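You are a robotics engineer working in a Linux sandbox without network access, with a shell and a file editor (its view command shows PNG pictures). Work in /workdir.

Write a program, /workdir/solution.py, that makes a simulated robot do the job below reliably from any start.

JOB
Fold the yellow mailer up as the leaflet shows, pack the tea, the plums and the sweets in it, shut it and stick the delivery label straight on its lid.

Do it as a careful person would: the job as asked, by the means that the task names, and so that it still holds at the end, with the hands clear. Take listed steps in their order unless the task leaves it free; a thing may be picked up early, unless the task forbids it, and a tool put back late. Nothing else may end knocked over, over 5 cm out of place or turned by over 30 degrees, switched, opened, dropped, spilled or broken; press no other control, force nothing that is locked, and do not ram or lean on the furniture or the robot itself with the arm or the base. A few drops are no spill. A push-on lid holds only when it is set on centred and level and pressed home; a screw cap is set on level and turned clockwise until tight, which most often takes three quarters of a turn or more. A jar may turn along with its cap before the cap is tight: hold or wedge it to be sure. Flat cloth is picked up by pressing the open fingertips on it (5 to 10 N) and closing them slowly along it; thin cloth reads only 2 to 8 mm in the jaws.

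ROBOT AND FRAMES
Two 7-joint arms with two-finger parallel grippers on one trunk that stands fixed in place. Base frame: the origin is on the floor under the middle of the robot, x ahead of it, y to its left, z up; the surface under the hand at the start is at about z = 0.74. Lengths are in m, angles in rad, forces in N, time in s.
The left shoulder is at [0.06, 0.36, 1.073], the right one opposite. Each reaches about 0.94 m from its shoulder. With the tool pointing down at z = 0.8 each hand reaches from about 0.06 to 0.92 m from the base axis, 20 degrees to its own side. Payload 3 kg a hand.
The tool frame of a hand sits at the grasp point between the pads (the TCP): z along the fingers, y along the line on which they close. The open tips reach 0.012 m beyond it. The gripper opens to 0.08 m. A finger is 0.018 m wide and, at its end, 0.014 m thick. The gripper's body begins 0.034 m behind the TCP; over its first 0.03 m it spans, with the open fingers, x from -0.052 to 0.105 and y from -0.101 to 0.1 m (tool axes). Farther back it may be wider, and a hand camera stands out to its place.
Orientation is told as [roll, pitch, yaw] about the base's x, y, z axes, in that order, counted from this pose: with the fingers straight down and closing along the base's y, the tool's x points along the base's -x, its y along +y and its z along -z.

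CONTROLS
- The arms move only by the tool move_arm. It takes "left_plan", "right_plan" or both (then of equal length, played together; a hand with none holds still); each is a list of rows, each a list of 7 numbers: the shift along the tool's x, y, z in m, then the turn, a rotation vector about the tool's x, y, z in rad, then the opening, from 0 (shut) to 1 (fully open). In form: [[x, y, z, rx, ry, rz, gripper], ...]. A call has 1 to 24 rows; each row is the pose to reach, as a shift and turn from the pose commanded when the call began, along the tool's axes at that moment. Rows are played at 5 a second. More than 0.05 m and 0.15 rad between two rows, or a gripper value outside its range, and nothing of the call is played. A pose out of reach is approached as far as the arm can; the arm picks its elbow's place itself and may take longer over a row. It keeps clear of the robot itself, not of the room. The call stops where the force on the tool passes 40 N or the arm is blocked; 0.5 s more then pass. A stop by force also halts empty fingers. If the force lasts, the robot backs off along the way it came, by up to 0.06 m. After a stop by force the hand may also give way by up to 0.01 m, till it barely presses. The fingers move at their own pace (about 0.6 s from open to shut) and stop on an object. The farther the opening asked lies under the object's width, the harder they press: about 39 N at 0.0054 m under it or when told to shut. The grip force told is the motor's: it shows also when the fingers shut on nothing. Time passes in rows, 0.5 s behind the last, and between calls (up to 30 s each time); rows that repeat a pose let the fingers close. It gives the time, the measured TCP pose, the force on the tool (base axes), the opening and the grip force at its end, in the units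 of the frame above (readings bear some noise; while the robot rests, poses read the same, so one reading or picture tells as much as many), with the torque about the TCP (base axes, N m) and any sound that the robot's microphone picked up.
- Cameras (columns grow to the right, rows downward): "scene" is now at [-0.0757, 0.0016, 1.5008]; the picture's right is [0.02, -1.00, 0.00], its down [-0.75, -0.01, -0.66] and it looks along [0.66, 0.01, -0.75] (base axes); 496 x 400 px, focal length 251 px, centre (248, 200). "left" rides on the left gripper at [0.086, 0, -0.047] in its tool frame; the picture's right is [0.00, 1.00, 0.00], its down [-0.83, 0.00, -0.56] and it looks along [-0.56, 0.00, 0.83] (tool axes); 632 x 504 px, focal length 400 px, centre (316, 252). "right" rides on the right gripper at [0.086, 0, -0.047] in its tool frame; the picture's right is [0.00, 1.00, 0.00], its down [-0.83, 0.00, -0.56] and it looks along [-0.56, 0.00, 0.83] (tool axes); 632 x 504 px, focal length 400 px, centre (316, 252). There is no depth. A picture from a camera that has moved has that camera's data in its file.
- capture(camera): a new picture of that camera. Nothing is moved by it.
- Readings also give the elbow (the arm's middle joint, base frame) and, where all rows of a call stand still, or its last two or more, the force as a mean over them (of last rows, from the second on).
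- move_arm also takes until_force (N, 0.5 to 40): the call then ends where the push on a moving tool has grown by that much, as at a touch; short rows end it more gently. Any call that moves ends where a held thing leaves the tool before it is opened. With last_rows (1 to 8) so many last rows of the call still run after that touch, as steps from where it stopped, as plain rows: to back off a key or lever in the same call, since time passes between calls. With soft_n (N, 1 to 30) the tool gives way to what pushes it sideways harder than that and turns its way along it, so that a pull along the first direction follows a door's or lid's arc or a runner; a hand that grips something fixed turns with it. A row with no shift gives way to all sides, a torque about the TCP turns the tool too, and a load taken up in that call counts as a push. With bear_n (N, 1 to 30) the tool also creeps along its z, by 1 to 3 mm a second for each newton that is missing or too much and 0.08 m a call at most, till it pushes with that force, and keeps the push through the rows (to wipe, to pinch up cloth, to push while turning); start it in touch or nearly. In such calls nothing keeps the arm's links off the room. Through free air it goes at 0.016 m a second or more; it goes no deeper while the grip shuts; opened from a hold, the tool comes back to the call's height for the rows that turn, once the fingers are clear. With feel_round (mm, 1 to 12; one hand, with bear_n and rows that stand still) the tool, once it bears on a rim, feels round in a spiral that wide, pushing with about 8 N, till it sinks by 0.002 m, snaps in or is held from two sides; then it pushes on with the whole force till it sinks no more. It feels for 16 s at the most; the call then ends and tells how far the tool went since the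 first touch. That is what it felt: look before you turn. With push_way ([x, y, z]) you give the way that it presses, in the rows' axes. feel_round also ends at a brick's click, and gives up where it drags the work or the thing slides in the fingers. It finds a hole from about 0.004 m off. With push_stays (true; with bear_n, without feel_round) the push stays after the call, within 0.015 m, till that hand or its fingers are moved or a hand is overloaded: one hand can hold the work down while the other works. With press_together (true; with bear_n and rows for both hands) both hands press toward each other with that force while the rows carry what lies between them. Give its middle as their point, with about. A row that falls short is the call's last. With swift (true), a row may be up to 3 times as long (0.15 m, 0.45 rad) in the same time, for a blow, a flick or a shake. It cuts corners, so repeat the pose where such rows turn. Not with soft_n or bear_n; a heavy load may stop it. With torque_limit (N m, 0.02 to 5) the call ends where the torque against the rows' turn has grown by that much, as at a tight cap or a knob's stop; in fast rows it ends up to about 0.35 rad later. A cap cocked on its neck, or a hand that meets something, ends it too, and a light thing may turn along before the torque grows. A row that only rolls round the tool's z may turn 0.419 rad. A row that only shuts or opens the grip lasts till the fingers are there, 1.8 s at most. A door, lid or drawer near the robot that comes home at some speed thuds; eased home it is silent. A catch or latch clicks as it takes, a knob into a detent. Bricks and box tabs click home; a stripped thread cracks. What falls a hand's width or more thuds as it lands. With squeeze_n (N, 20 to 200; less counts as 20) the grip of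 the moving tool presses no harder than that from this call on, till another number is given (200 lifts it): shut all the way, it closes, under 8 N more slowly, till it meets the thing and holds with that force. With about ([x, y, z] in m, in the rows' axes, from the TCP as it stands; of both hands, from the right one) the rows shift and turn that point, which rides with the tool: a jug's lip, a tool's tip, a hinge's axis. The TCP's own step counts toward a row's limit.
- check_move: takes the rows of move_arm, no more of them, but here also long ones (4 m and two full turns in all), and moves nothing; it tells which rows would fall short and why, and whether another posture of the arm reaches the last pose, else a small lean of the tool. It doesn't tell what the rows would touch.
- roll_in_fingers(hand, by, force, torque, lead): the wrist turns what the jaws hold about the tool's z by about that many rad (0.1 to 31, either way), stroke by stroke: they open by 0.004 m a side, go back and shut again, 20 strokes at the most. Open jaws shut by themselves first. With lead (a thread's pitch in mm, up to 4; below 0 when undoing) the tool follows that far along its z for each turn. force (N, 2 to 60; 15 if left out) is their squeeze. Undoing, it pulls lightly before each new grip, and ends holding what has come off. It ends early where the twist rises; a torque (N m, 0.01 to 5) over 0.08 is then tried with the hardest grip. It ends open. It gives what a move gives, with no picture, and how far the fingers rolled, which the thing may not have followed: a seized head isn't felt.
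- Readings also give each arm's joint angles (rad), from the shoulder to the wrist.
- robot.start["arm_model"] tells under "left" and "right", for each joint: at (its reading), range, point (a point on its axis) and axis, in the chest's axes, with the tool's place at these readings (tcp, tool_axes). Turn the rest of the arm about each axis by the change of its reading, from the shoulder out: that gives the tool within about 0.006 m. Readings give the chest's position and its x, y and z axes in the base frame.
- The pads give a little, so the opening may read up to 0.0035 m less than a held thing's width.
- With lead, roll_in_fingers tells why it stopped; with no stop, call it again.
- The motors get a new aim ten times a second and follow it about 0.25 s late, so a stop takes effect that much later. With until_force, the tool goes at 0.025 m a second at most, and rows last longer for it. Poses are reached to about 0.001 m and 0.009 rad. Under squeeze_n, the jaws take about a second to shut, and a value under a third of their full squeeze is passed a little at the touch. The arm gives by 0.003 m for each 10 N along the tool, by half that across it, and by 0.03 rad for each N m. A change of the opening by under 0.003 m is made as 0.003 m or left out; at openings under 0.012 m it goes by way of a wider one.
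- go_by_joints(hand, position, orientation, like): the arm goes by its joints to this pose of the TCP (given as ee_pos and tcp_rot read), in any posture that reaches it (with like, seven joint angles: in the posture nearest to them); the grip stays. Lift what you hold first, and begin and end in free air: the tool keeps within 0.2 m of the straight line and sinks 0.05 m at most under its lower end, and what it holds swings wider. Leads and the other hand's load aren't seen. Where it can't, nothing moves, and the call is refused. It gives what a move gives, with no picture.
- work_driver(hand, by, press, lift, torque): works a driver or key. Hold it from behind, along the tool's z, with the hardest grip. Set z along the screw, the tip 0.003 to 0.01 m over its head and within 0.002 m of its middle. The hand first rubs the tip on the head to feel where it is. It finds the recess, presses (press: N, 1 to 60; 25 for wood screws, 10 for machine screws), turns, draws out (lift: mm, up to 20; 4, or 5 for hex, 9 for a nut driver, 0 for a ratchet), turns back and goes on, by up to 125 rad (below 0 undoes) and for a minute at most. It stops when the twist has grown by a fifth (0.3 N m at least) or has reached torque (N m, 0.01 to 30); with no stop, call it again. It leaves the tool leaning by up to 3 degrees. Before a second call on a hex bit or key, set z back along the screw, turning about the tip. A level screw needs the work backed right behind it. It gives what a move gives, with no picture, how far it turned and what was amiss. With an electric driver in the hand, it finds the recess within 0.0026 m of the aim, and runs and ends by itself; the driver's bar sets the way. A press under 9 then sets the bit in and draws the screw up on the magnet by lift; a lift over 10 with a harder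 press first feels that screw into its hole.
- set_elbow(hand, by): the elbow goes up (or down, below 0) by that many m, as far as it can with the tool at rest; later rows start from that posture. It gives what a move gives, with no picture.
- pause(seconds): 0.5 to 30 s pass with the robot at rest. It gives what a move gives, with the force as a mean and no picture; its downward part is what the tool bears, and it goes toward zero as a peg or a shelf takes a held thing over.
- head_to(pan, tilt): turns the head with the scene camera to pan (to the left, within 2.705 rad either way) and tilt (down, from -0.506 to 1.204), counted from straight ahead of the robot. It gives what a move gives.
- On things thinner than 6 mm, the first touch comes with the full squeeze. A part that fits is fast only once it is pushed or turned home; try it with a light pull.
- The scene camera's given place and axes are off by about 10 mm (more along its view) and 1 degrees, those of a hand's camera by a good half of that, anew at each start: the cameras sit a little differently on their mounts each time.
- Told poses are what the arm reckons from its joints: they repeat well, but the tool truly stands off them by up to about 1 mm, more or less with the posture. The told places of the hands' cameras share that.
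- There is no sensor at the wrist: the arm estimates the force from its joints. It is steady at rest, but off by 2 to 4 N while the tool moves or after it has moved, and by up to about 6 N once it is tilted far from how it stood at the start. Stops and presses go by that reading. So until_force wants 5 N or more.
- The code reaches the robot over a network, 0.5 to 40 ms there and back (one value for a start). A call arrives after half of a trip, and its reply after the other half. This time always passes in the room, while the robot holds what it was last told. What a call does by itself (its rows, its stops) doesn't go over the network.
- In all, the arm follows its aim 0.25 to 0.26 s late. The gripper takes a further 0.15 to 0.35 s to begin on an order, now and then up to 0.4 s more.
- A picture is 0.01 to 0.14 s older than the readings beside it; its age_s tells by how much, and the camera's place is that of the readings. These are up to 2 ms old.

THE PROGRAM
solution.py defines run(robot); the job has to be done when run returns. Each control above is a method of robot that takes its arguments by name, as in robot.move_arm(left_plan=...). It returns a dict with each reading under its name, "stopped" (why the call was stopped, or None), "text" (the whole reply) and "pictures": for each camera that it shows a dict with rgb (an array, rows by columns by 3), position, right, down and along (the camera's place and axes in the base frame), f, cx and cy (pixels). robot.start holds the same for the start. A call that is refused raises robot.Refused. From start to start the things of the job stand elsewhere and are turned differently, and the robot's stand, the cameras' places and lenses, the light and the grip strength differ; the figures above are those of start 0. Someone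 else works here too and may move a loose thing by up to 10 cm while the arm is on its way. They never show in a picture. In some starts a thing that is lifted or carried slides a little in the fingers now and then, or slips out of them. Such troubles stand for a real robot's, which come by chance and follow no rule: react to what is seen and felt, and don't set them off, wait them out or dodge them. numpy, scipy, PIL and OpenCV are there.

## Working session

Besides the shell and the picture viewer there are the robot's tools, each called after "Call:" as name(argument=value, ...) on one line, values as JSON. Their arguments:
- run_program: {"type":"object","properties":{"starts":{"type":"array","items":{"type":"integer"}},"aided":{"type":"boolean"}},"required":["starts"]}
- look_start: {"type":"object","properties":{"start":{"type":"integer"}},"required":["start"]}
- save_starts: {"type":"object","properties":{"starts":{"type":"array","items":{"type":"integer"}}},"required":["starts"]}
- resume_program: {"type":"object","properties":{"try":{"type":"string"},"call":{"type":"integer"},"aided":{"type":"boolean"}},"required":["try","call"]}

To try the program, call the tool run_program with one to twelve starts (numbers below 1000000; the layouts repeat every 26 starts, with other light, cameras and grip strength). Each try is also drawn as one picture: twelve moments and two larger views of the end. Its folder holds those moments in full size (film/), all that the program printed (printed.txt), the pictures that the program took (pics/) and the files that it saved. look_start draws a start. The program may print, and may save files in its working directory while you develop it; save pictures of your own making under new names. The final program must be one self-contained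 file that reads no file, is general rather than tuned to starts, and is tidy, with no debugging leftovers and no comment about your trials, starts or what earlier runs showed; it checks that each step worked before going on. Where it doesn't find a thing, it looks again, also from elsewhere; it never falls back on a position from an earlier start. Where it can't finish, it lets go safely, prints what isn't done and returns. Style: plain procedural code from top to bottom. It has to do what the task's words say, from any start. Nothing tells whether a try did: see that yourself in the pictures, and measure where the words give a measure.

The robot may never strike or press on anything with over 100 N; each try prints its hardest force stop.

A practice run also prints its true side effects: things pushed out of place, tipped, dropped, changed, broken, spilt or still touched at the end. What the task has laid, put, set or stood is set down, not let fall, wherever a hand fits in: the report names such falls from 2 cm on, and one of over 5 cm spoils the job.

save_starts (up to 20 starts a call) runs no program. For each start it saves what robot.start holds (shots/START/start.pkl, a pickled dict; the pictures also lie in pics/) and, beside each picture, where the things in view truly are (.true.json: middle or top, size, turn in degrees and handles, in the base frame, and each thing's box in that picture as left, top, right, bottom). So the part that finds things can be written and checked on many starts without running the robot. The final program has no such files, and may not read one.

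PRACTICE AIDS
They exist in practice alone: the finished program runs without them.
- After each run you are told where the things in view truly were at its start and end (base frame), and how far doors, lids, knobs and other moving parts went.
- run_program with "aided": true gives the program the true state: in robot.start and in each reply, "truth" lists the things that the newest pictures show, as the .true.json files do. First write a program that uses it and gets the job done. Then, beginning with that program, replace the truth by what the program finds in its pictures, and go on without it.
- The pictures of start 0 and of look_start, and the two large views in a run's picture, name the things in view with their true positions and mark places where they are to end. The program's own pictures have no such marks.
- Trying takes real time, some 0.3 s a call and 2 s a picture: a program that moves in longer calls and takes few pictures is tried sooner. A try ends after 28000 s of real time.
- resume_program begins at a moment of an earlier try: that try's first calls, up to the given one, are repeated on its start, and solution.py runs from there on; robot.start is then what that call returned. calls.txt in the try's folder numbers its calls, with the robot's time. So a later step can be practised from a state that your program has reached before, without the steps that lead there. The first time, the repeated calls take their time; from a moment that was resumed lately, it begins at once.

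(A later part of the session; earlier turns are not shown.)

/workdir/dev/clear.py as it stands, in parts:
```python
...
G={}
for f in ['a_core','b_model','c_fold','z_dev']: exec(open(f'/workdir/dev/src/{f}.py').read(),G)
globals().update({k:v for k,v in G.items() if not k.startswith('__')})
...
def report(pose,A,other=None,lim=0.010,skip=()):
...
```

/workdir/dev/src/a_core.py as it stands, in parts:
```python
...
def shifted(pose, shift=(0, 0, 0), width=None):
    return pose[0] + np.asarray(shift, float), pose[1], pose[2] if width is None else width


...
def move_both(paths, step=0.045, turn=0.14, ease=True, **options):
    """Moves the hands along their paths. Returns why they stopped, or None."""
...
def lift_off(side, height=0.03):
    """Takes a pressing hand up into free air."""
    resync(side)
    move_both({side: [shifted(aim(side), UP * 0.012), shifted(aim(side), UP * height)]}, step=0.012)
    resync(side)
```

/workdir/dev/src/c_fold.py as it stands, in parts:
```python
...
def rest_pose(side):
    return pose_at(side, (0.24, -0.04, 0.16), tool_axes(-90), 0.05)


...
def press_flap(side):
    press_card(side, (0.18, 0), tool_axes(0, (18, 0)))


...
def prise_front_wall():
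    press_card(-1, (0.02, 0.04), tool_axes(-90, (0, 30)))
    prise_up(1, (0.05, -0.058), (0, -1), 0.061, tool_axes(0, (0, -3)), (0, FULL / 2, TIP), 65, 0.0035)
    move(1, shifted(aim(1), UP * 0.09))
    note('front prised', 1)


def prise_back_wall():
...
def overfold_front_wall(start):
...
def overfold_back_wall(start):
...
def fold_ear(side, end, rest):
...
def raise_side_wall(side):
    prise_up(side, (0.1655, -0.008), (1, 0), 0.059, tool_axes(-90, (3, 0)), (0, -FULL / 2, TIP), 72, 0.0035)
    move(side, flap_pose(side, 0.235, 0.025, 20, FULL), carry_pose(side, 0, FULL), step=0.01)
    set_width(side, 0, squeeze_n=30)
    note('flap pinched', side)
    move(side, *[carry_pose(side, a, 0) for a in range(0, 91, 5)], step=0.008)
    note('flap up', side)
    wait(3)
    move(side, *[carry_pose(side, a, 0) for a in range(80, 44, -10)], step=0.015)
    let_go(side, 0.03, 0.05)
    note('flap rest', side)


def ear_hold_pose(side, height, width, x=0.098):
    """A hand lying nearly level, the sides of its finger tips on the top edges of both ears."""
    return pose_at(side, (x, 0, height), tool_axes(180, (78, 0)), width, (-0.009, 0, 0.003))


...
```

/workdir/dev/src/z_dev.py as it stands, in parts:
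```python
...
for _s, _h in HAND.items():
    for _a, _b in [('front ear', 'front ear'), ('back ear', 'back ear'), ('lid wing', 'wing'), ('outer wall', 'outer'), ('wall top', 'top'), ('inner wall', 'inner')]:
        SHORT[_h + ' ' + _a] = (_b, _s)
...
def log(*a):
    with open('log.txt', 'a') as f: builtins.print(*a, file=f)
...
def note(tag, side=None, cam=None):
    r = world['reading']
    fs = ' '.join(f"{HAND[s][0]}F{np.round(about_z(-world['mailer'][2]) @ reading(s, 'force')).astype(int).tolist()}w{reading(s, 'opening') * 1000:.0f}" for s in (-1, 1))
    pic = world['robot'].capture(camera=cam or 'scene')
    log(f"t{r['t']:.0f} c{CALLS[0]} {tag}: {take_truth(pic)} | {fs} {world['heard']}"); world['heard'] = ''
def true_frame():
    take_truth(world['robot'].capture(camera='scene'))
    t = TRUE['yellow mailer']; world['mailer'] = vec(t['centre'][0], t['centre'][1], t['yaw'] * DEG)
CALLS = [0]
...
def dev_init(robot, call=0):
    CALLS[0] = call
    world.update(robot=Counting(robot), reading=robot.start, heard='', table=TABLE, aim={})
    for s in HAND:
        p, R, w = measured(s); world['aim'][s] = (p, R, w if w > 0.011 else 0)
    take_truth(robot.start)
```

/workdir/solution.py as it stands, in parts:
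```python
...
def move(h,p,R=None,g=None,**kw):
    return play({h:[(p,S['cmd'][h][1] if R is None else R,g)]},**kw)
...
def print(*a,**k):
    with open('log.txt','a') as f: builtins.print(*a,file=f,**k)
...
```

```bash
cd /workdir/dev; 
cat > build.sh <<'E'
#!/bin/bash
# usage: build.sh runfile
cd /workdir/dev/src; cat [a-y]_*.py z_dev.py "../$1" > /workdir/solution.py; python3 -c "import ast;ast.parse(open('/workdir/solution.py').read())"
E
chmod +x build.sh
sed -i 's/(0, FULL \/ 2, TIP), 65, 0.0035)/(0, FULL \/ 2, TIP), 60, 0.0035)/; s/for a in range(0, 91, 5)\], step=0.008)/for a in range(0, 86, 5)], step=0.008)/' src/c_fold.py
cat > r1.py <<'E'

def run(robot):
    dev_init(robot); true_frame()
    try:
        move_both({s: [rest_pose(s)] for s in HAND})
        prise_front_wall()
        prise_back_wall()
        lift_off(-1)
        true_frame()
        move(-1, shifted(aim(-1), UP * 0.06))
        press_flap(-1)
        overfold_front_wall(28)
        overfold_back_wall(18)
        fold_ear(1, 1, 72)
        fold_ear(1, -1, 72)
        log('CALL', CALLS[0])
    except Failed as e:
        log('FAILED', e); note('fail')
E
./build.sh r1.py; cat > /tmp/t.py <<'E'
import sys; sys.path.insert(0,'/workdir/dev')
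from clear import *
A={'front':90,'back':90,'lid':0}
for s in (1,-1): A['front ear',s]=85; A['back ear',s]=85
A['outer',-1]=0
for x in (0.098,0.102,0.106):
  for w in (0.08,0.04,0.026):
    print(x,w,report(ear_hold_pose(-1,0.058,w,x),A))
E
python3 /tmp/t.py
```

```text
0.098 0.08 body/Lwin -1; f+/front 3; f+/Lfe -1; f-/back 3; f-/lid 3; f-/Lbe -0; f-/Lwin -1
0.098 0.04 body/Lwin -1; f+/Lfe -1; f-/Lbe -1
0.098 0.026 body/Lwin -1; f+/Lfe -0; f-/Lbe -0
0.102 0.08 body/Lwin 1; f+/front 3; f+/Lfe -1; f-/back 3; f-/lid 3; f-/Lbe -1; f-/Lwin -1
0.102 0.04 body/Lwin 1; f+/Lfe -0; f-/Lbe -0
0.102 0.026 body/Lwin 1; f+/Lfe 0; f-/Lbe 0
0.106 0.08 body/Lwin 5; f+/front 3; f+/Lfe -1; f-/back 3; f-/lid 6; f-/Lbe -1; f-/Lwin 1
0.106 0.04 body/Lwin 5; f+/Lfe -1; f-/Lbe -1
0.106 0.026 body/Lwin 5; f+/Lfe -0; f-/Lbe -1
```

Call:
run_program(starts=[7,2], aided=true)

```text
start 7: the program ran to its end; ended at 29 s after 18 calls; force stops 0; side effects: none; picture: runs/028_start7/film.png
truly, at the start (base frame, m): yellow mailer middle [0.483, -0.07, 0.741], turned -92.0 degrees; tea middle [0.6, 0.191, 0.752], turned 150.0 degrees; yellow mailer inside top [0.487, -0.07, 0.743], turned -92.0 degrees; plums middle [0.604, 0.305, 0.751], turned 93.0 degrees; sweets middle [0.434, 0.243, 0.749], turned 127.0 degrees; delivery label middle [0.54, -0.504, 0.815], turned -68.0 degrees; yellow mailer right lid wing middle [0.654, -0.186, 0.741], turned to 0.0 degrees (shut 90.0, open 0.0); yellow mailer right back ear middle [0.565, -0.193, 0.741], turned to 0.0 degrees (shut 90.0, open 0.0); yellow mailer lid middle [0.657, -0.076, 0.741], turned to -0.0 degrees (shut 90.0, open 0.0); yellow mailer back wall middle [0.571, -0.073, 0.741], turned to -0.0 degrees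 (shut 90.0, open 0.0); yellow mailer right outer wall middle [0.478, -0.199, 0.741], turned to -0.0 degrees (shut 90.0, open 0.0); yellow mailer tuck flap middle [0.74, -0.08, 0.741], turned to -0.0 degrees (shut 90.0, open 0.0); yellow mailer right inner wall middle [0.475, -0.266, 0.741], turned to 0.0 degrees (shut 90.0, open 0.0); yellow mailer left inner wall middle [0.491, 0.126, 0.741], turned to 0.0 degrees (shut 90.0, open 0.0); yellow mailer left lid wing middle [0.662, 0.033, 0.741], turned to 0.0 degrees (shut 90.0, open 0.0); yellow mailer left wall top middle [0.489, 0.093, 0.741], turned to 0.0 degrees (shut 90.0, open 0.0)
truly, at the end (base frame, m): yellow mailer middle [0.485, -0.07, 0.741], turned -92.0 degrees; tea middle [0.6, 0.191, 0.752], turned 150.0 degrees; yellow mailer inside top [0.489, -0.071, 0.743], turned -92.0 degrees; plums middle [0.604, 0.305, 0.751], turned 93.0 degrees; sweets middle [0.434, 0.243, 0.749], turned 127.0 degrees; delivery label middle [0.54, -0.504, 0.815], turned -68.0 degrees; yellow mailer back wall middle [0.573, -0.073, 0.742], turned to 0.0 degrees (shut 90.0, open 0.0); yellow mailer front wall middle [0.398, -0.068, 0.742], turned to 1.0 degrees (shut 90.0, open 0.0); yellow mailer right front ear middle [0.395, -0.188, 0.742], turned to 0.0 degrees (shut 90.0, open 0.0); yellow mailer left outer wall middle [0.489, 0.058, 0.742], turned to 0.0 degrees (shut 90.0, open 0.0); yellow mailer right outer wall middle [0.481, -0.199, 0.742], turned to 0.0 degrees (shut 90.0, open 0.0); yellow mailer left back ear middle [0.576, 0.047, 0.742], turned to 0.0 degrees (shut 90.0, open 0.0); yellow mailer left front ear middle [0.402, 0.053, 0.742], turned to 0.0 degrees (shut 90.0, open 0.0); yellow mailer left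 wall top middle [0.49, 0.092, 0.742], turned to -0.0 degrees (shut 90.0, open 0.0); yellow mailer lid middle [0.66, -0.076, 0.742], turned to -0.0 degrees (shut 90.0, open 0.0); yellow mailer left lid wing middle [0.664, 0.033, 0.742], turned to 0.0 degrees (shut 90.0, open 0.0)
truly, parts that move: yellow mailer right lid wing turns from 90 (shut) to 0 (open) degrees: 0 at the start, 0 to 0 on the way, 0 at the end; yellow mailer right back ear turns from 90 (shut) to 0 (open) degrees: 0 at the start, 0 to 0 on the way, 0 at the end; yellow mailer lid turns from 90 (shut) to 0 (open) degrees: -0 at the start, -0 to -0 on the way, -0 at the end; yellow mailer back wall turns from 90 (shut) to 0 (open) degrees: -0 at the start, -0 to -0 on the way, 0 at the end; yellow mailer right outer wall turns from 90 (shut) to 0 (open) degrees: -0 at the start, -0 to -0 on the way, 0 at the end; yellow mailer tuck flap turns from 90 (shut) to 0 (open) degrees: -0 at the start, -0 to -0 on the way, -0 at the end; yellow mailer right inner wall turns from 90 (shut) to 0 (open) degrees: 0 at the start, 0 to 0 on the way, -0 at the end; yellow mailer left inner wall turns from 90 (shut) to 0 (open) degrees: 0 at the start, 0 to 0 on the way, -0 at the end

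start 2: the program ran to its end; ended at 11 s after 7 calls; force stops 0; side effects: order box is still touched; picture: runs/028_start2/film.png
truly, at the start (base frame, m): yellow mailer middle [0.528, -0.043, 0.741], turned -104.0 degrees; tea middle [0.733, 0.33, 0.752], turned -66.0 degrees; yellow mailer inside top [0.532, -0.044, 0.743], turned -104.0 degrees; plums middle [0.501, 0.236, 0.751], turned 81.0 degrees; sweets middle [0.589, 0.349, 0.749], turned -41.0 degrees; delivery label middle [0.684, -0.313, 0.815], turned -88.0 degrees; label feeder middle [0.726, -0.312, 0.777], turned -88.0 degrees; yellow mailer right lid wing middle [0.672, -0.191, 0.741], turned to 0.0 degrees (shut 90.0, open 0.0); yellow mailer right back ear middle [0.584, -0.18, 0.741], turned to 0.0 degrees (shut 90.0, open 0.0); yellow mailer lid middle [0.698, -0.084, 0.741], turned to -0.0 degrees (shut 90.0, open 0.0); yellow mailer left inner wall middle [0.575, 0.148, 0.741], turned to 0.0 degrees (shut 90.0, open 0.0); yellow mailer back wall middle [0.614, -0.064, 0.741], turned to -0.0 degrees (shut 90.0, open 0.0); yellow mailer right outer wall middle [0.498, -0.168, 0.741], turned to -0.0 degrees (shut 90.0, open 0.0); yellow mailer right wall top middle [0.49, -0.201, 0.741], turned to 0.0 degrees (shut 90.0, open 0.0); yellow mailer right inner wall middle [0.482, -0.233, 0.741], turned to 0.0 degrees (shut 90.0, open 0.0); yellow mailer tuck flap middle [0.778, -0.104, 0.741], turned to -0.0 degrees (shut 90.0, open 0.0)
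truly, at the end (base frame, m): yellow mailer middle [0.529, -0.043, 0.741], turned -104.0 degrees; tea middle [0.733, 0.33, 0.752], turned -66.0 degrees; yellow mailer inside top [0.533, -0.044, 0.743], turned -104.0 degrees; plums middle [0.501, 0.236, 0.751], turned 81.0 degrees; sweets middle [0.589, 0.349, 0.749], turned -41.0 degrees; yellow mailer back wall middle [0.615, -0.064, 0.741], turned to 0.0 degrees (shut 90.0, open 0.0); yellow mailer left back ear middle [0.642, 0.053, 0.742], turned to 0.0 degrees (shut 90.0, open 0.0); yellow mailer left outer wall middle [0.56, 0.082, 0.742], turned to 0.0 degrees (shut 90.0, open 0.0); yellow mailer right front ear middle [0.416, -0.139, 0.742], turned to 0.0 degrees (shut 90.0, open 0.0); yellow mailer front wall middle [0.444, -0.022, 0.742], turned to 0.0 degrees (shut 90.0, open 0.0); yellow mailer lid middle [0.698, -0.085, 0.741], turned to -0.0 degrees (shut 90.0, open 0.0); yellow mailer left wall top middle [0.568, 0.115, 0.742], turned to -0.0 degrees (shut 90.0, open 0.0); yellow mailer right outer wall middle [0.498, -0.168, 0.742], turned to 0.0 degrees (shut 90.0, open 0.0); yellow mailer left lid wing middle [0.725, 0.021, 0.742], turned to 0.0 degrees (shut 90.0, open 0.0); yellow mailer left front ear middle [0.474, 0.095, 0.742], turned to 0.0 degrees (shut 90.0, open 0.0); yellow mailer left inner wall middle [0.576, 0.147, 0.742], turned to -0.0 degrees (shut 90.0, open 0.0)
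truly, parts that move: yellow mailer right lid wing turns from 90 (shut) to 0 (open) degrees: 0 at the start, 0 to 0 on the way, 0 at the end; yellow mailer right back ear turns from 90 (shut) to 0 (open) degrees: 0 at the start, 0 to 0 on the way, 0 at the end; yellow mailer lid turns from 90 (shut) to 0 (open) degrees: -0 at the start, -0 to -0 on the way, -0 at the end; yellow mailer left inner wall turns from 90 (shut) to 0 (open) degrees: 0 at the start, 0 to 0 on the way, -0 at the end; yellow mailer back wall turns from 90 (shut) to 0 (open) degrees: -0 at the start, -0 to -0 on the way, 0 at the end; yellow mailer right outer wall turns from 90 (shut) to 0 (open) degrees: -0 at the start, -0 to -0 on the way, 0 at the end; yellow mailer right wall top turns from 90 (shut) to 0 (open) degrees: 0 at the start, 0 to 0 on the way, 0 at the end; yellow mailer right inner wall turns from 90 (shut) to 0 (open) degrees: 0 at the start, 0 to 0 on the way, 0 at the end
```

```bash
cd /workdir; for d in runs/028*; do echo $d; cat $d/log.txt | cut -c1-260; tail -3 $d/printed.txt; cat $d/calls.txt | cut -c1-200| tail -20; done
```

```text
runs/028_start2
FAILED the right hand fell short
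t11 c7 fail: M[0.529, -0.043, 0.741]y-104t0 | lF[-4, -9, 25]w80 rF[0, 1, 1]w80 
1 0.0 s capture
2 2.1 s move_arm
3 4.7 s move_arm
4 5.8 s move_arm
5 7.9 s move_arm
6 10.9 s move_arm
7 10.9 s capture
runs/028_start7
prise 0.0018 -0.0021
t22 c12 prised: M[0.486, -0.071, 0.741]y-92t0 | lF[-4, -5, 24]w80 rF[0, -1, -3]w80 
t25 c15 front prised: M[0.486, -0.071, 0.741]y-92t0 | lF[-4, -5, 24]w80 rF[0, 0, -3]w80 
FAILED the left hand fell short
t29 c18 fail: M[0.485, -0.07, 0.741]y-92t0 | lF[-2, 15, 0]w80 rF[3, -18, 0]w80 
1 0.0 s capture
2 2.2 s move_arm
3 4.7 s move_arm
4 5.8 s move_arm
5 7.9 s move_arm
6 11.6 s move_arm
7 12.7 s move_arm
8 14.7 s move_arm
9 15.4 s move_arm
10 18.7 s move_arm
11 22.2 s move_arm
12 22.2 s capture
13 24.0 s move_arm
14 25.3 s move_arm
15 25.3 s capture
16 26.4 s move_arm
17 28.8 s move_arm
18 28.8 s capture
```

```bash
cd /workdir; python3 - <<'E'
from PIL import Image
import glob
fs=sorted(glob.glob('runs/028_start7/pics/*scene.png'))[2:]+sorted(glob.glob('runs/028_start2/pics/*scene.png'))[-1:]
print(fs)
W=Image.new('RGB',(496*2,400*2))
for i,f in enumerate(fs[:4]): W.paste(Image.open(f).convert('RGB'),((i%2)*496,(i//2)*400))
W.save('m1.png')
E
ls runs/028_start7/film
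```

```text
['runs/028_start7/pics/015_scene.png', 'runs/028_start7/pics/018_scene.png', 'runs/028_start7/pics/021_scene.png', 'runs/028_start2/pics/009_scene.png']
00_0s.png
01_0s.png
02_0s.png
03_6s.png
04_12s.png
05_19s.png
06_19s.png
07_22s.png
08_25s.png
09_29s.png
10_29s.png
11_29s.png
```

View /workdir/m1.png

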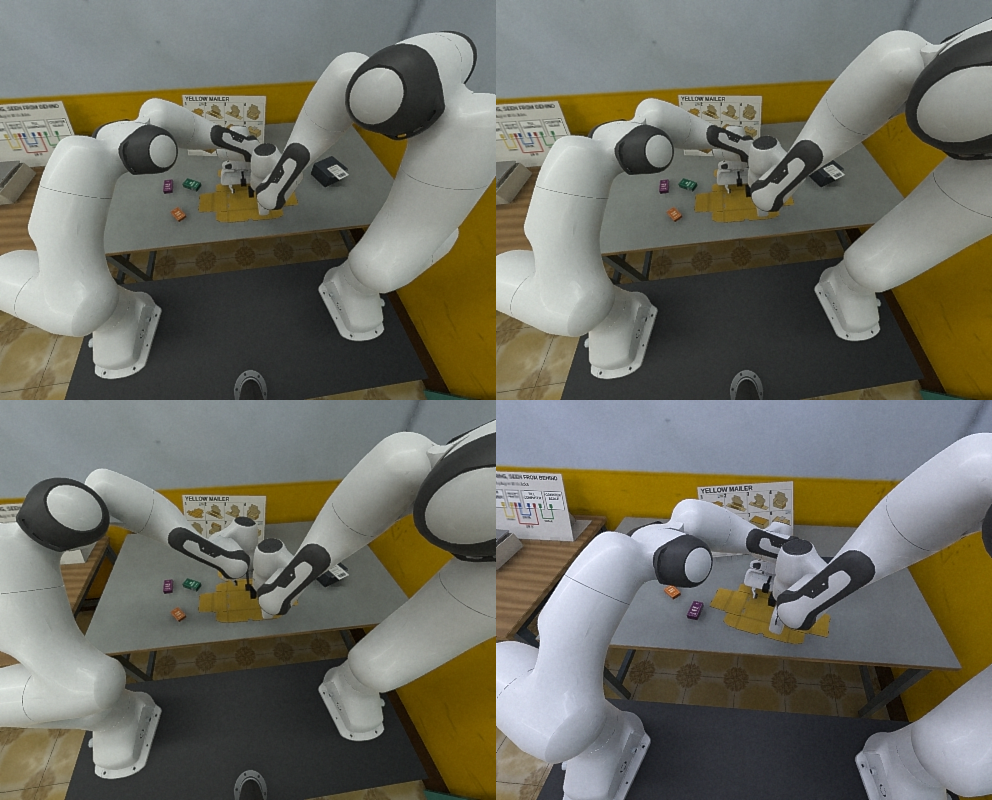

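View /workdir/runs/028_start7/film.png

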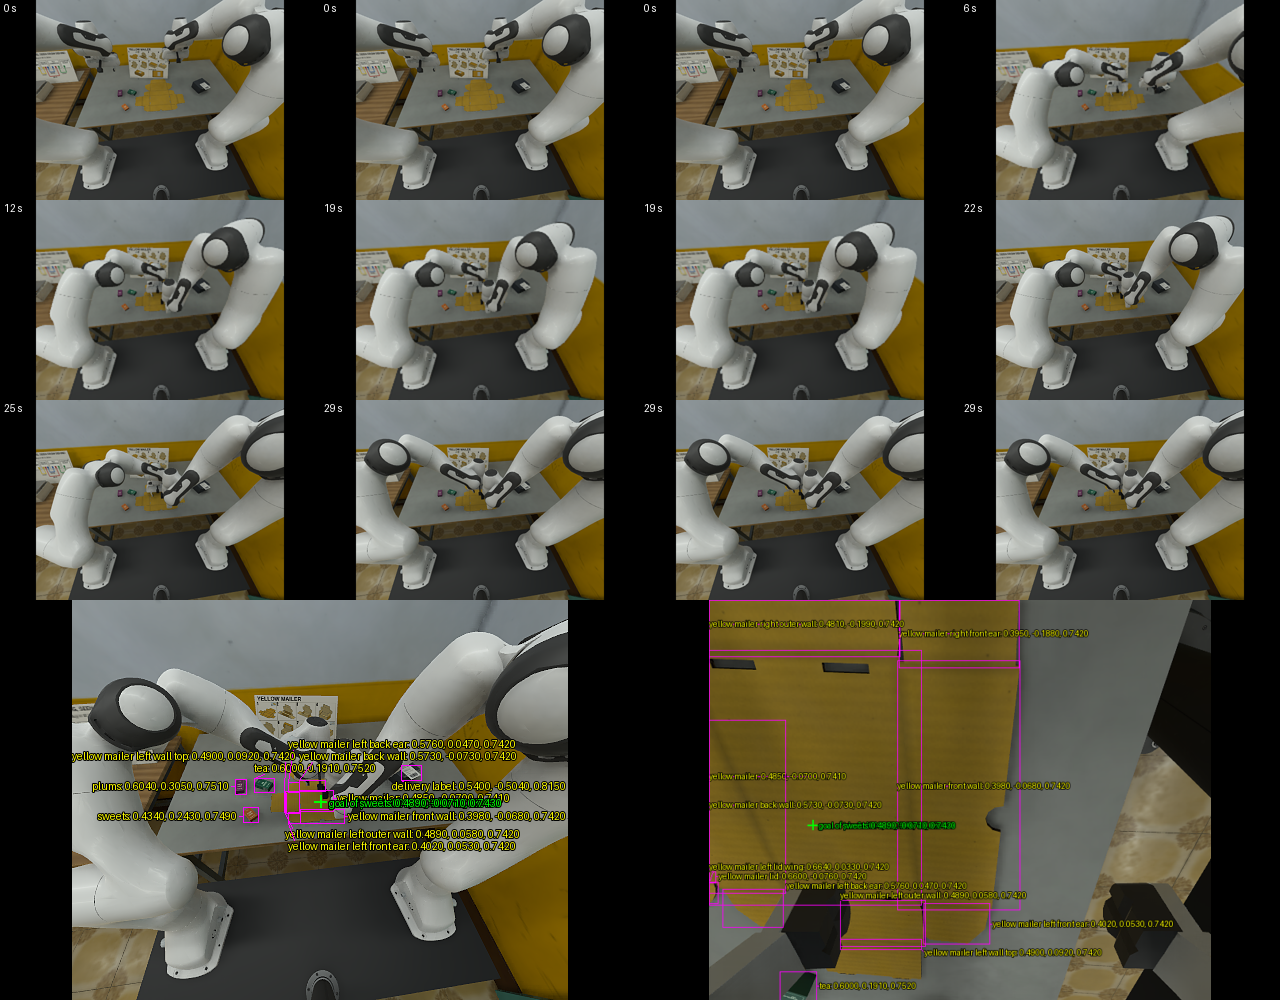

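```bash
cd /workdir; for n in 011 014 017; do echo == $n; sed -n '/^def run/,$p' runs/${n}_start7/solution.py | cut -c1-220; cat runs/${n}_start7/log.txt | cut -c1-170 | head -40; done
```

```text
== 011
def run(robot):
    init(robot)
    frame((0.483,-0.07),-92.2*D)
    RR=tool([0,0,-1],[0,-1,0])
    X=0.03
    RL=tool([0.0,-0.7,-1],[0,1,0])
    play({'left':[(W(0,0.15,0.25),rpy2R([0,0,-1.5]),1),(W(0,0.04,0.06),RL,1)],'right':[(W(0.2,-0.135,0.2),RR,0),(W(0.2,-0.135,0.1),RR,0)]})
    move('left',W(0,0.04,0.022),RL)
    move('left',W(0,0.04,0.009),RL,step=0.003); show('left')
    play({'right':[(W(X,-0.135,0.06),RR),(W(X,-0.135,0.016),RR)]})
    play({'right':[(W(X,-0.131,0.0126),RR),(W(X,-0.120,0.0126),RR)]},step=0.001); show('right'); show('left'); snap('right')
    zs=[0.002,0.004,0.006,0.008,0.011,0.015,0.02,0.025,0.03,0.04]
    ok=steps('front wall',[0,1,0],zs)
    if not ok:
        rel('right',[0,0,0.03]); 
        a=3*D; RR=tool([0,np.sin(a),-np.cos(a)],[1,0,0]); yv=V(0,-np.cos(a),-np.sin(a))
        off=yv*0.04+RR[:,2]*0.012
        move('right',W(X,-0.135,0.05)-off,RR,g=1)
        move('right',W(X,-0.125,0.005)-off)
        play({'right':[(W(X,-0.122,0.0014)-off,RR),(W(X,-0.107,0.0014)-off,RR)]},step=0.001); show('right'); show('left'); snap('right')
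        ok=steps('front wall',[0,1,0],zs)
    if ok:
        rel('right',V(0,-0.05,0),step=0.01); snap('right','rel')
        rel('right',V(0,0,0.05)); move('right',W(X,-0.16,0.09),tool([0,0,-1],[0,-1,0]),g=0)
        frame(S['T']['yellow mailer']['centre'],S['T']['yellow mailer']['yaw']*D)
        spring(X)
t8.8  l cmd [ 0.523  -0.0715  0.749 ] meas [ 0.5231 -0.0722  0.7577] F [-6.7, 2.8, 21.8] op 0.08  []
t14.7  r cmd [ 0.3619 -0.0954  0.7526] meas [ 0.358  -0.0957  0.7527] F [-9.4, -0.3, 0.7] op 0.0  []
t14.7  l cmd [ 0.523  -0.0715  0.749 ] meas [ 0.5252 -0.0727  0.7578] F [-2.3, 1.1, 19.5] op 0.08  []
  snap right  M[0.486, -0.071, 0.741] y-92.0 t0
t15.4  r cmd [ 0.362  -0.0954  0.7546] meas [ 0.3581 -0.0958  0.7537] F [-9.4, -0.1, -1.5] op 0.0  []
  snap right 0.002 M[0.486, -0.071, 0.741] y-92.0 t0; front wall=0.9
t16.1  r cmd [ 0.3623 -0.0954  0.7566] meas [ 0.3582 -0.096   0.7556] F [-8.4, -0.8, -2.3] op 0.0  []
  snap right 0.004 M[0.486, -0.071, 0.741] y-92.0 t0; front wall=2.8
t16.8  r cmd [ 0.3626 -0.0954  0.7586] meas [ 0.3624 -0.0955  0.7589] F [-0.1, 0.3, -2.7] op 0.0  []
  snap right 0.006 M[0.487, -0.071, 0.741] y-92.0 t0; front wall=1.2
t17.5  r cmd [ 0.3631 -0.0954  0.7606] meas [ 0.363  -0.0952  0.7608] F [0.5, -1.0, -2.5] op 0.0  []
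  snap right 0.008 M[0.487, -0.071, 0.741] y-92.0 t0; front wall=1.2
t27.1  r cmd [ 0.4142 -0.0974  0.7555] meas [ 0.4092 -0.0975  0.7543] F [-11.3, -2.3, 1.3] op 0.08  []
t27.1  l cmd [ 0.523  -0.0715  0.749 ] meas [ 0.527  -0.0721  0.7577] F [1.4, 0.2, 18.0] op 0.08  []
  snap right  M[0.489, -0.071, 0.741] y-92.0 t0; front wall=0.8
t27.8  r cmd [ 0.4142 -0.0974  0.7575] meas [ 0.4095 -0.0975  0.7565] F [-10.9, -0.8, -1.0] op 0.08  []
  snap right 0.002 M[0.489, -0.071, 0.741] y-92.0 t0; front wall=2.6
t28.5  r cmd [ 0.4145 -0.0974  0.7595] meas [ 0.4101 -0.0972  0.7582] F [-9.4, -0.3, -2.8] op 0.08  []
  snap right 0.004 M[0.489, -0.07, 0.741] y-92.0 t0; front wall=4.3
t29.3  r cmd [ 0.4149 -0.0974  0.7615] meas [ 0.4109 -0.0975  0.7602] F [-9.7, 0.4, -4.4] op 0.08  []
  snap right 0.006 M[0.49, -0.071, 0.742] y-91.0 t0; front wall=5.9
t30.0  r cmd [ 0.4154 -0.0974  0.7635] meas [ 0.4109 -0.0975  0.7618] F [-9.5, -2.7, -4.2] op 0.08  []
  snap right 0.008 M[0.49, -0.071, 0.742] y-91.0 t0; front wall=7.3
t30.9  r cmd [ 0.416  -0.0974  0.7665] meas [ 0.4112 -0.0976  0.7645] F [-11.2, -2.4, -3.8] op 0.08  []
  snap right 0.011 M[0.49, -0.071, 0.742] y-91.0 t0; front wall=10.0
t31.8  r cmd [ 0.4171 -0.0975  0.7705] meas [ 0.4122 -0.0977  0.7688] F [-11.5, 0.8, -3.8] op 0.08  []
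  snap right 0.015 M[0.49, -0.071, 0.742] y-91.0 t1; front wall=12.1; back wall=0.7
t32.8  r cmd [ 0.4188 -0.0976  0.7755] meas [ 0.4129 -0.0976  0.7725] F [-12.3, -2.2, -7.6] op 0.08  []
  snap right 0.02 M[0.491, -0.07, 0.743] y-91.0 t2; front wall=12.0; back wall=2.0
t33.7  r cmd [ 0.4211 -0.0976  0.7805] meas [ 0.414  -0.0976  0.7765] F [-14.6, -1.4, -8.4] op 0.08  []
  snap right 0.025 M[0.492, -0.07, 0.745] y-91.0 t4; front wall=10.6; back wall=3.8; right outer wall=0.6; left outer wall=0.6
t34.6  r cmd [ 0.4238 -0.0977  0.7855] meas [ 0.4195 -0.0979  0.7845] F [-8.3, -1.8, -2.5] op 0.08  []
  snap right 0.03 M[0.492, -0.07, 0.742] y-91.0 t1; front wall=27.5; back wall=0.7; right outer wall=0.8; left outer wall=0.8
t36.1  r cmd [ 0.4313 -0.098   0.7955] meas [ 0.4273 -0.0983  0.7949] F [-8.9, 0.2, -1.1] op 0.08  []
  snap right 0.04 M[0.492, -0.07, 0.741] y-91.0 t0; front wall=42.0; right outer wall=0.8; left outer wall=0.8
  snap right rel M[0.491, -0.07, 0.741] y-91.0 t0; front wall=16.0; right outer wall=0.7; left outer wall=0.7
t49.0  r cmd [ 0.4022 -0.0985  0.7874] meas [ 0.3999 -0.0981  0.7914] F [-8.7, -2.5, 11.9] op 0.0  []
  snap right 60 M[0.492, -0.07, 0.741] y-91.0 t0; front wall=66.6
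  snap right rel60 M[0.492, -0.07, 0.741] y-91.0 t0; front wall=32.5
t55.2  r cmd [ 0.422  -0.0988  0.7935] meas [ 0.4211 -0.0995  0.7935] F [-4.3, 0.0, -1.5] op 0.0  []
== 014
def run(robot):
    init(robot)
    snap('right')
    M=S['T']['yellow mailer']; frame(M['centre'],M['yaw']*D)
    RR=tool([0,0,-1],[0,-1,0]); X=0.0
    def fold(th,dwell=0):
        a0=max(S['T']['front wall']['now'],20)
        play({'right':[(P(a0,X+0.03)+V(0,-0.02,0),RR,0)]},step=0.03)
        play({'right':[(P(t,X+0.03),RR) for t in np.linspace(a0,th,8)]},step=0.02); show('right'); snap('right',th)
        if dwell: S['r']=robot.pause(seconds=dwell); show('right')
        play({'right':[(P(t,X+0.03),RR) for t in range(th-15,69,-15)]+[(W(X+0.03,-0.12,0.05),RR)]},step=0.02); snap('right',f'rel{th}')
    fold(128,0); fold(128,0); fold(128,0)
    fold(128,30); fold(128,30); fold(128,30); show('left')
  snap right  M[0.493, -0.07, 0.742] y-90.0 t0; left inner wall=0.6; front wall=65.9
t92.9  r cmd [ 0.4494 -0.1     0.7859] meas [ 0.4495 -0.1008  0.7857] F [-3.7, 0.2, 1.8] op 0.0  []
  snap right 128 M[0.493, -0.07, 0.741] y-90.0 t0; front wall=127.9
  snap right rel128 M[0.493, -0.07, 0.742] y-90.0 t0; front wall=68.4
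t97.7  r cmd [ 0.4494 -0.1     0.7859] meas [ 0.4492 -0.1009  0.7861] F [-3.8, -0.3, 2.1] op 0.0  []
  snap right 128 M[0.493, -0.07, 0.741] y-90.0 t0; front wall=127.4
  snap right rel128 M[0.493, -0.07, 0.742] y-90.0 t0; front wall=69.7
t102.4  r cmd [ 0.4494 -0.1     0.7859] meas [ 0.4496 -0.1006  0.7854] F [-2.3, 0.0, 3.2] op 0.0  []
  snap right 128 M[0.493, -0.07, 0.741] y-90.0 t0; front wall=128.4
  snap right rel128 M[0.493, -0.07, 0.742] y-90.0 t0; front wall=70.9
t107.2  r cmd [ 0.4494 -0.1     0.7859] meas [ 0.4492 -0.1008  0.7858] F [-3.9, -1.3, 2.4] op 0.0  []
  snap right 128 M[0.493, -0.07, 0.741] y-90.0 t0; front wall=127.8
t137.7  r cmd [ 0.4494 -0.1     0.7859] meas [ 0.4491 -0.1006  0.7854] F [-3.3, -1.2, 1.9] op 0.0  []
  snap right rel128 M[0.493, -0.07, 0.742] y-90.0 t0; front wall=75.2
t142.4  r cmd [ 0.4494 -0.1     0.7859] meas [ 0.4494 -0.1002  0.7861] F [-3.9, -0.7, 1.8] op 0.0  []
  snap right 128 M[0.493, -0.07, 0.741] y-90.0 t0; front wall=127.1
t173.0  r cmd [ 0.4494 -0.1     0.7859] meas [ 0.4497 -0.1003  0.7859] F [-3.8, -0.8, 1.6] op 0.0  []
  snap right rel128 M[0.494, -0.07, 0.742] y-90.0 t0; front wall=75.2
t177.7  r cmd [ 0.4494 -0.1     0.7859] meas [ 0.4489 -0.1003  0.786 ] F [-3.7, 1.7, 1.0] op 0.0  []
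  snap right 128 M[0.494, -0.07, 0.741] y-90.0 t0; front wall=126.1
t208.2  r cmd [ 0.4494 -0.1     0.7859] meas [ 0.4493 -0.1006  0.7857] F [-3.2, 1.7, 0.4] op 0.0  []
  snap right rel128 M[0.494, -0.07, 0.742] y-90.0 t0; front wall=75.2
t209.9  l cmd [0.4906 0.095  0.7572] meas [0.4916 0.0947 0.757 ] F [-1.9, 0.1, 24.8] op 0.0796  []
== 017
def run(robot):
    init(robot)
    frame((0.488,-0.0685),-90*D)
    def A(a):
        r=0.056; return side_pose(0.1655+r*np.cos(a*D)+0.002*np.sin(a*D),r*np.sin(a*D),3,0.08)
    S['cmd']['right']=(np.array([0.488,-0.2337,0.7958]),S['cmd']['right'][1])
    play({'right':[A(a) for a in (55,60,65,70,75)]}); show('right'); snap('right','a75')
    def C(f1,psi,w=0.003,g=0,s=0.032):
        p=np.array([0.098,0.0015])+0.061*d2(f1)+0.007*d2((f1+psi)/2)+s*d2(psi)+w/2*d2(psi-90)
        return side_pose(p[0],p[1],90-psi,w,g=g)
    play({'right':[side_pose(0.205,0.062,3,0.08),side_pose(0.23,0.05,10,0.08),side_pose(0.228,0.025,20,0.08),C(0,70,0.08,1,0.034)]},step=0.01); snap('right','rel')
    play({'right':[C(0,70,0.003,0,0.034)]*6},squeeze_n=30); show('right'); snap('right','pinch')
    play({'right':[C(f,70+f/2,s=0.034) for f in range(0,41,5)]}); show('right'); snap('right','f40')
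    play({'right':[C(f,70+f/2,s=0.034) for f in range(45,86,5)]}); show('right'); show('left'); snap('right','f85')
    play({'right':[C(f,70+f/2,s=0.034) for f in range(75,44,-10)]}); grip('right',0.3); rel('right',[0,0,0.05]); snap('right','rel')
    play({'right':[side_pose(0.21,0.12,20,0.03),side_pose(0.19,0.05,45,0.03,a=0.008)]})
    play({'right':[side_pose(0.145,0.05,45,0.03,a=0.008)]},step=0.008); show('right'); snap('right','x145')
    play({'right':[side_pose(0.12,0.06,45,0.03,a=0.008),side_pose(0.1,0.0625,45,0.03,a=0.008)]},step=0.008); show('right'); snap('right','x100')
    play({'right':[side_pose(0.1,0.0625,20,0.03,a=0.014)]},step=0.005,rstep=0.07); show('right'); snap('right','t20')
    play({'right':[side_pose(0.1,0.0625,0,0.03,a=0.022)]},step=0.005,rstep=0.07); show('right'); snap('right','t0')
    play({'right':[side_pose(0.1,0.0625,0,0.024,a=0.035)]},step=0.004); show('right'); snap('right','a35')
    play({'right':[side_pose(0.1,0.0625,0,w,a=0.035) for w in (0.02,0.016,0.012)]+[side_pose(0.1,0.0625,0,0.01,a=0.035,g=0)]*5},squeeze_n=20); show('right'); print([l for l in S['r']['text'].split('\n') if 'click' in l o
t235.2  r cmd [ 0.488  -0.2111  0.8082] meas [ 0.489  -0.2118  0.8121] F [-1.7, -4.8, 9.8] op 0.08  []
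  snap right a75 M[0.488, -0.068, 0.741] y-90.0 t0; right inner wall=67.4; front wall=75.8; right front ear=81.9; right wall top=5.5
  snap right rel M[0.488, -0.07, 0.742] y-90.0 t0; right inner wall=33.0; right wall top=1.3; front wall=75.5; right front ear=81.9
t240.1  r cmd [ 0.488  -0.249   0.7887] meas [ 0.488  -0.2486  0.7886] F [1.4, -3.1, -1.1] op 0.0027  []
  snap right pinch M[0.488, -0.07, 0.742] y-90.0 t0; right inner wall=53.6; right wall top=8.2; front wall=75.7; right outer wall=7.7; right front ear=81.9
t242.4  r cmd [ 0.488  -0.2162  0.8331] meas [ 0.4883 -0.2165  0.8331] F [-1.1, -2.6, -4.5] op 0.0027  []
  snap right f40 M[0.488, -0.071, 0.743] y-90.0 t1; right inner wall=39.0; right wall top=4.9; front wall=75.7; right outer wall=44.5; right front ear=81.9; left outer wa
t244.7  r cmd [ 0.488  -0.1531  0.8517] meas [ 0.4882 -0.1539  0.8526] F [0.9, -2.9, -3.3] op 0.0027  []
t244.7  l cmd [ 0.4209 -0.0068  0.7788] meas [ 0.4212 -0.009   0.7794] F [1.2, 0.4, 2.9] op 0.0027  []
  snap right f85 M[0.488, -0.071, 0.745] y-90.0 t2; right inner wall=21.6; front wall=76.0; right outer wall=88.5; right front ear=89.1; left outer wall=1.8
  snap right rel M[0.488, -0.07, 0.742] y-91.0 t0; front wall=75.6; right inner wall=31.3; right wall top=1.4; left outer wall=0.9; right front ear=81.9; right outer wall
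t251.9  r cmd [ 0.488  -0.2057  0.8034] meas [ 0.4896 -0.2092  0.8055] F [4.5, -8.6, 4.3] op 0.0304  []
  snap right x145 M[0.487, -0.068, 0.741] y-90.0 t0; right inner wall=107.9; right wall top=10.7; right outer wall=24.4; front wall=75.8; right front ear=81.9; left outer
t253.8  r cmd [ 0.488  -0.1607  0.8159] meas [ 0.488  -0.1607  0.8165] F [2.7, -1.8, 0.9] op 0.0296  []
  snap right x100 M[0.488, -0.07, 0.742] y-90.0 t0; right inner wall=132.7; right front ear=119.2; front wall=75.6; right wall top=8.1; right outer wall=44.0; left outer 
t255.7  r cmd [ 0.488  -0.1537  0.8058] meas [ 0.4883 -0.1534  0.807 ] F [0.5, -1.1, 0.0] op 0.03  []
  snap right t20 M[0.488, -0.07, 0.742] y-90.0 t0; right inner wall=133.9; right front ear=102.6; front wall=75.5; right outer wall=36.5; right wall top=7.8; left outer w
t257.3  r cmd [ 0.488  -0.1535  0.7925] meas [ 0.4883 -0.153   0.7933] F [0.7, -0.4, 1.1] op 0.03  []
  snap right t0 M[0.488, -0.07, 0.742] y-90.0 t0; right front ear=92.0; right inner wall=139.0; right outer wall=28.6; front wall=75.5; right wall top=7.8; left outer wal
t258.6  r cmd [ 0.488  -0.1565  0.7795] meas [ 0.488  -0.1561  0.7803] F [1.9, 0.3, 1.1] op 0.0242  []
  snap right a35 M[0.488, -0.07, 0.741] y-90.0 t0; right front ear=88.7; right inner wall=153.0; right outer wall=25.4; front wall=75.5; right wall top=7.8; left outer wa
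t260.7  r cmd [ 0.488  -0.1635  0.7795] meas [ 0.4884 -0.1626  0.7806] F [-0.2, 1.8, -2.1] op 0.0  []
[]
  snap right sq M[0.488, -0.07, 0.741] y-90.0 t0; right inner wall=152.0; right front ear=87.8; right outer wall=23.7; front wall=75.5; right wall top=7.2; left outer wal
  snap left  M[0.488, -0.07, 0.741] y-90.0 t0; right inner wall=152.0; right front ear=87.8; right outer wall=23.7; front wall=75.5; right wall top=7.2; left outer wall=0
```

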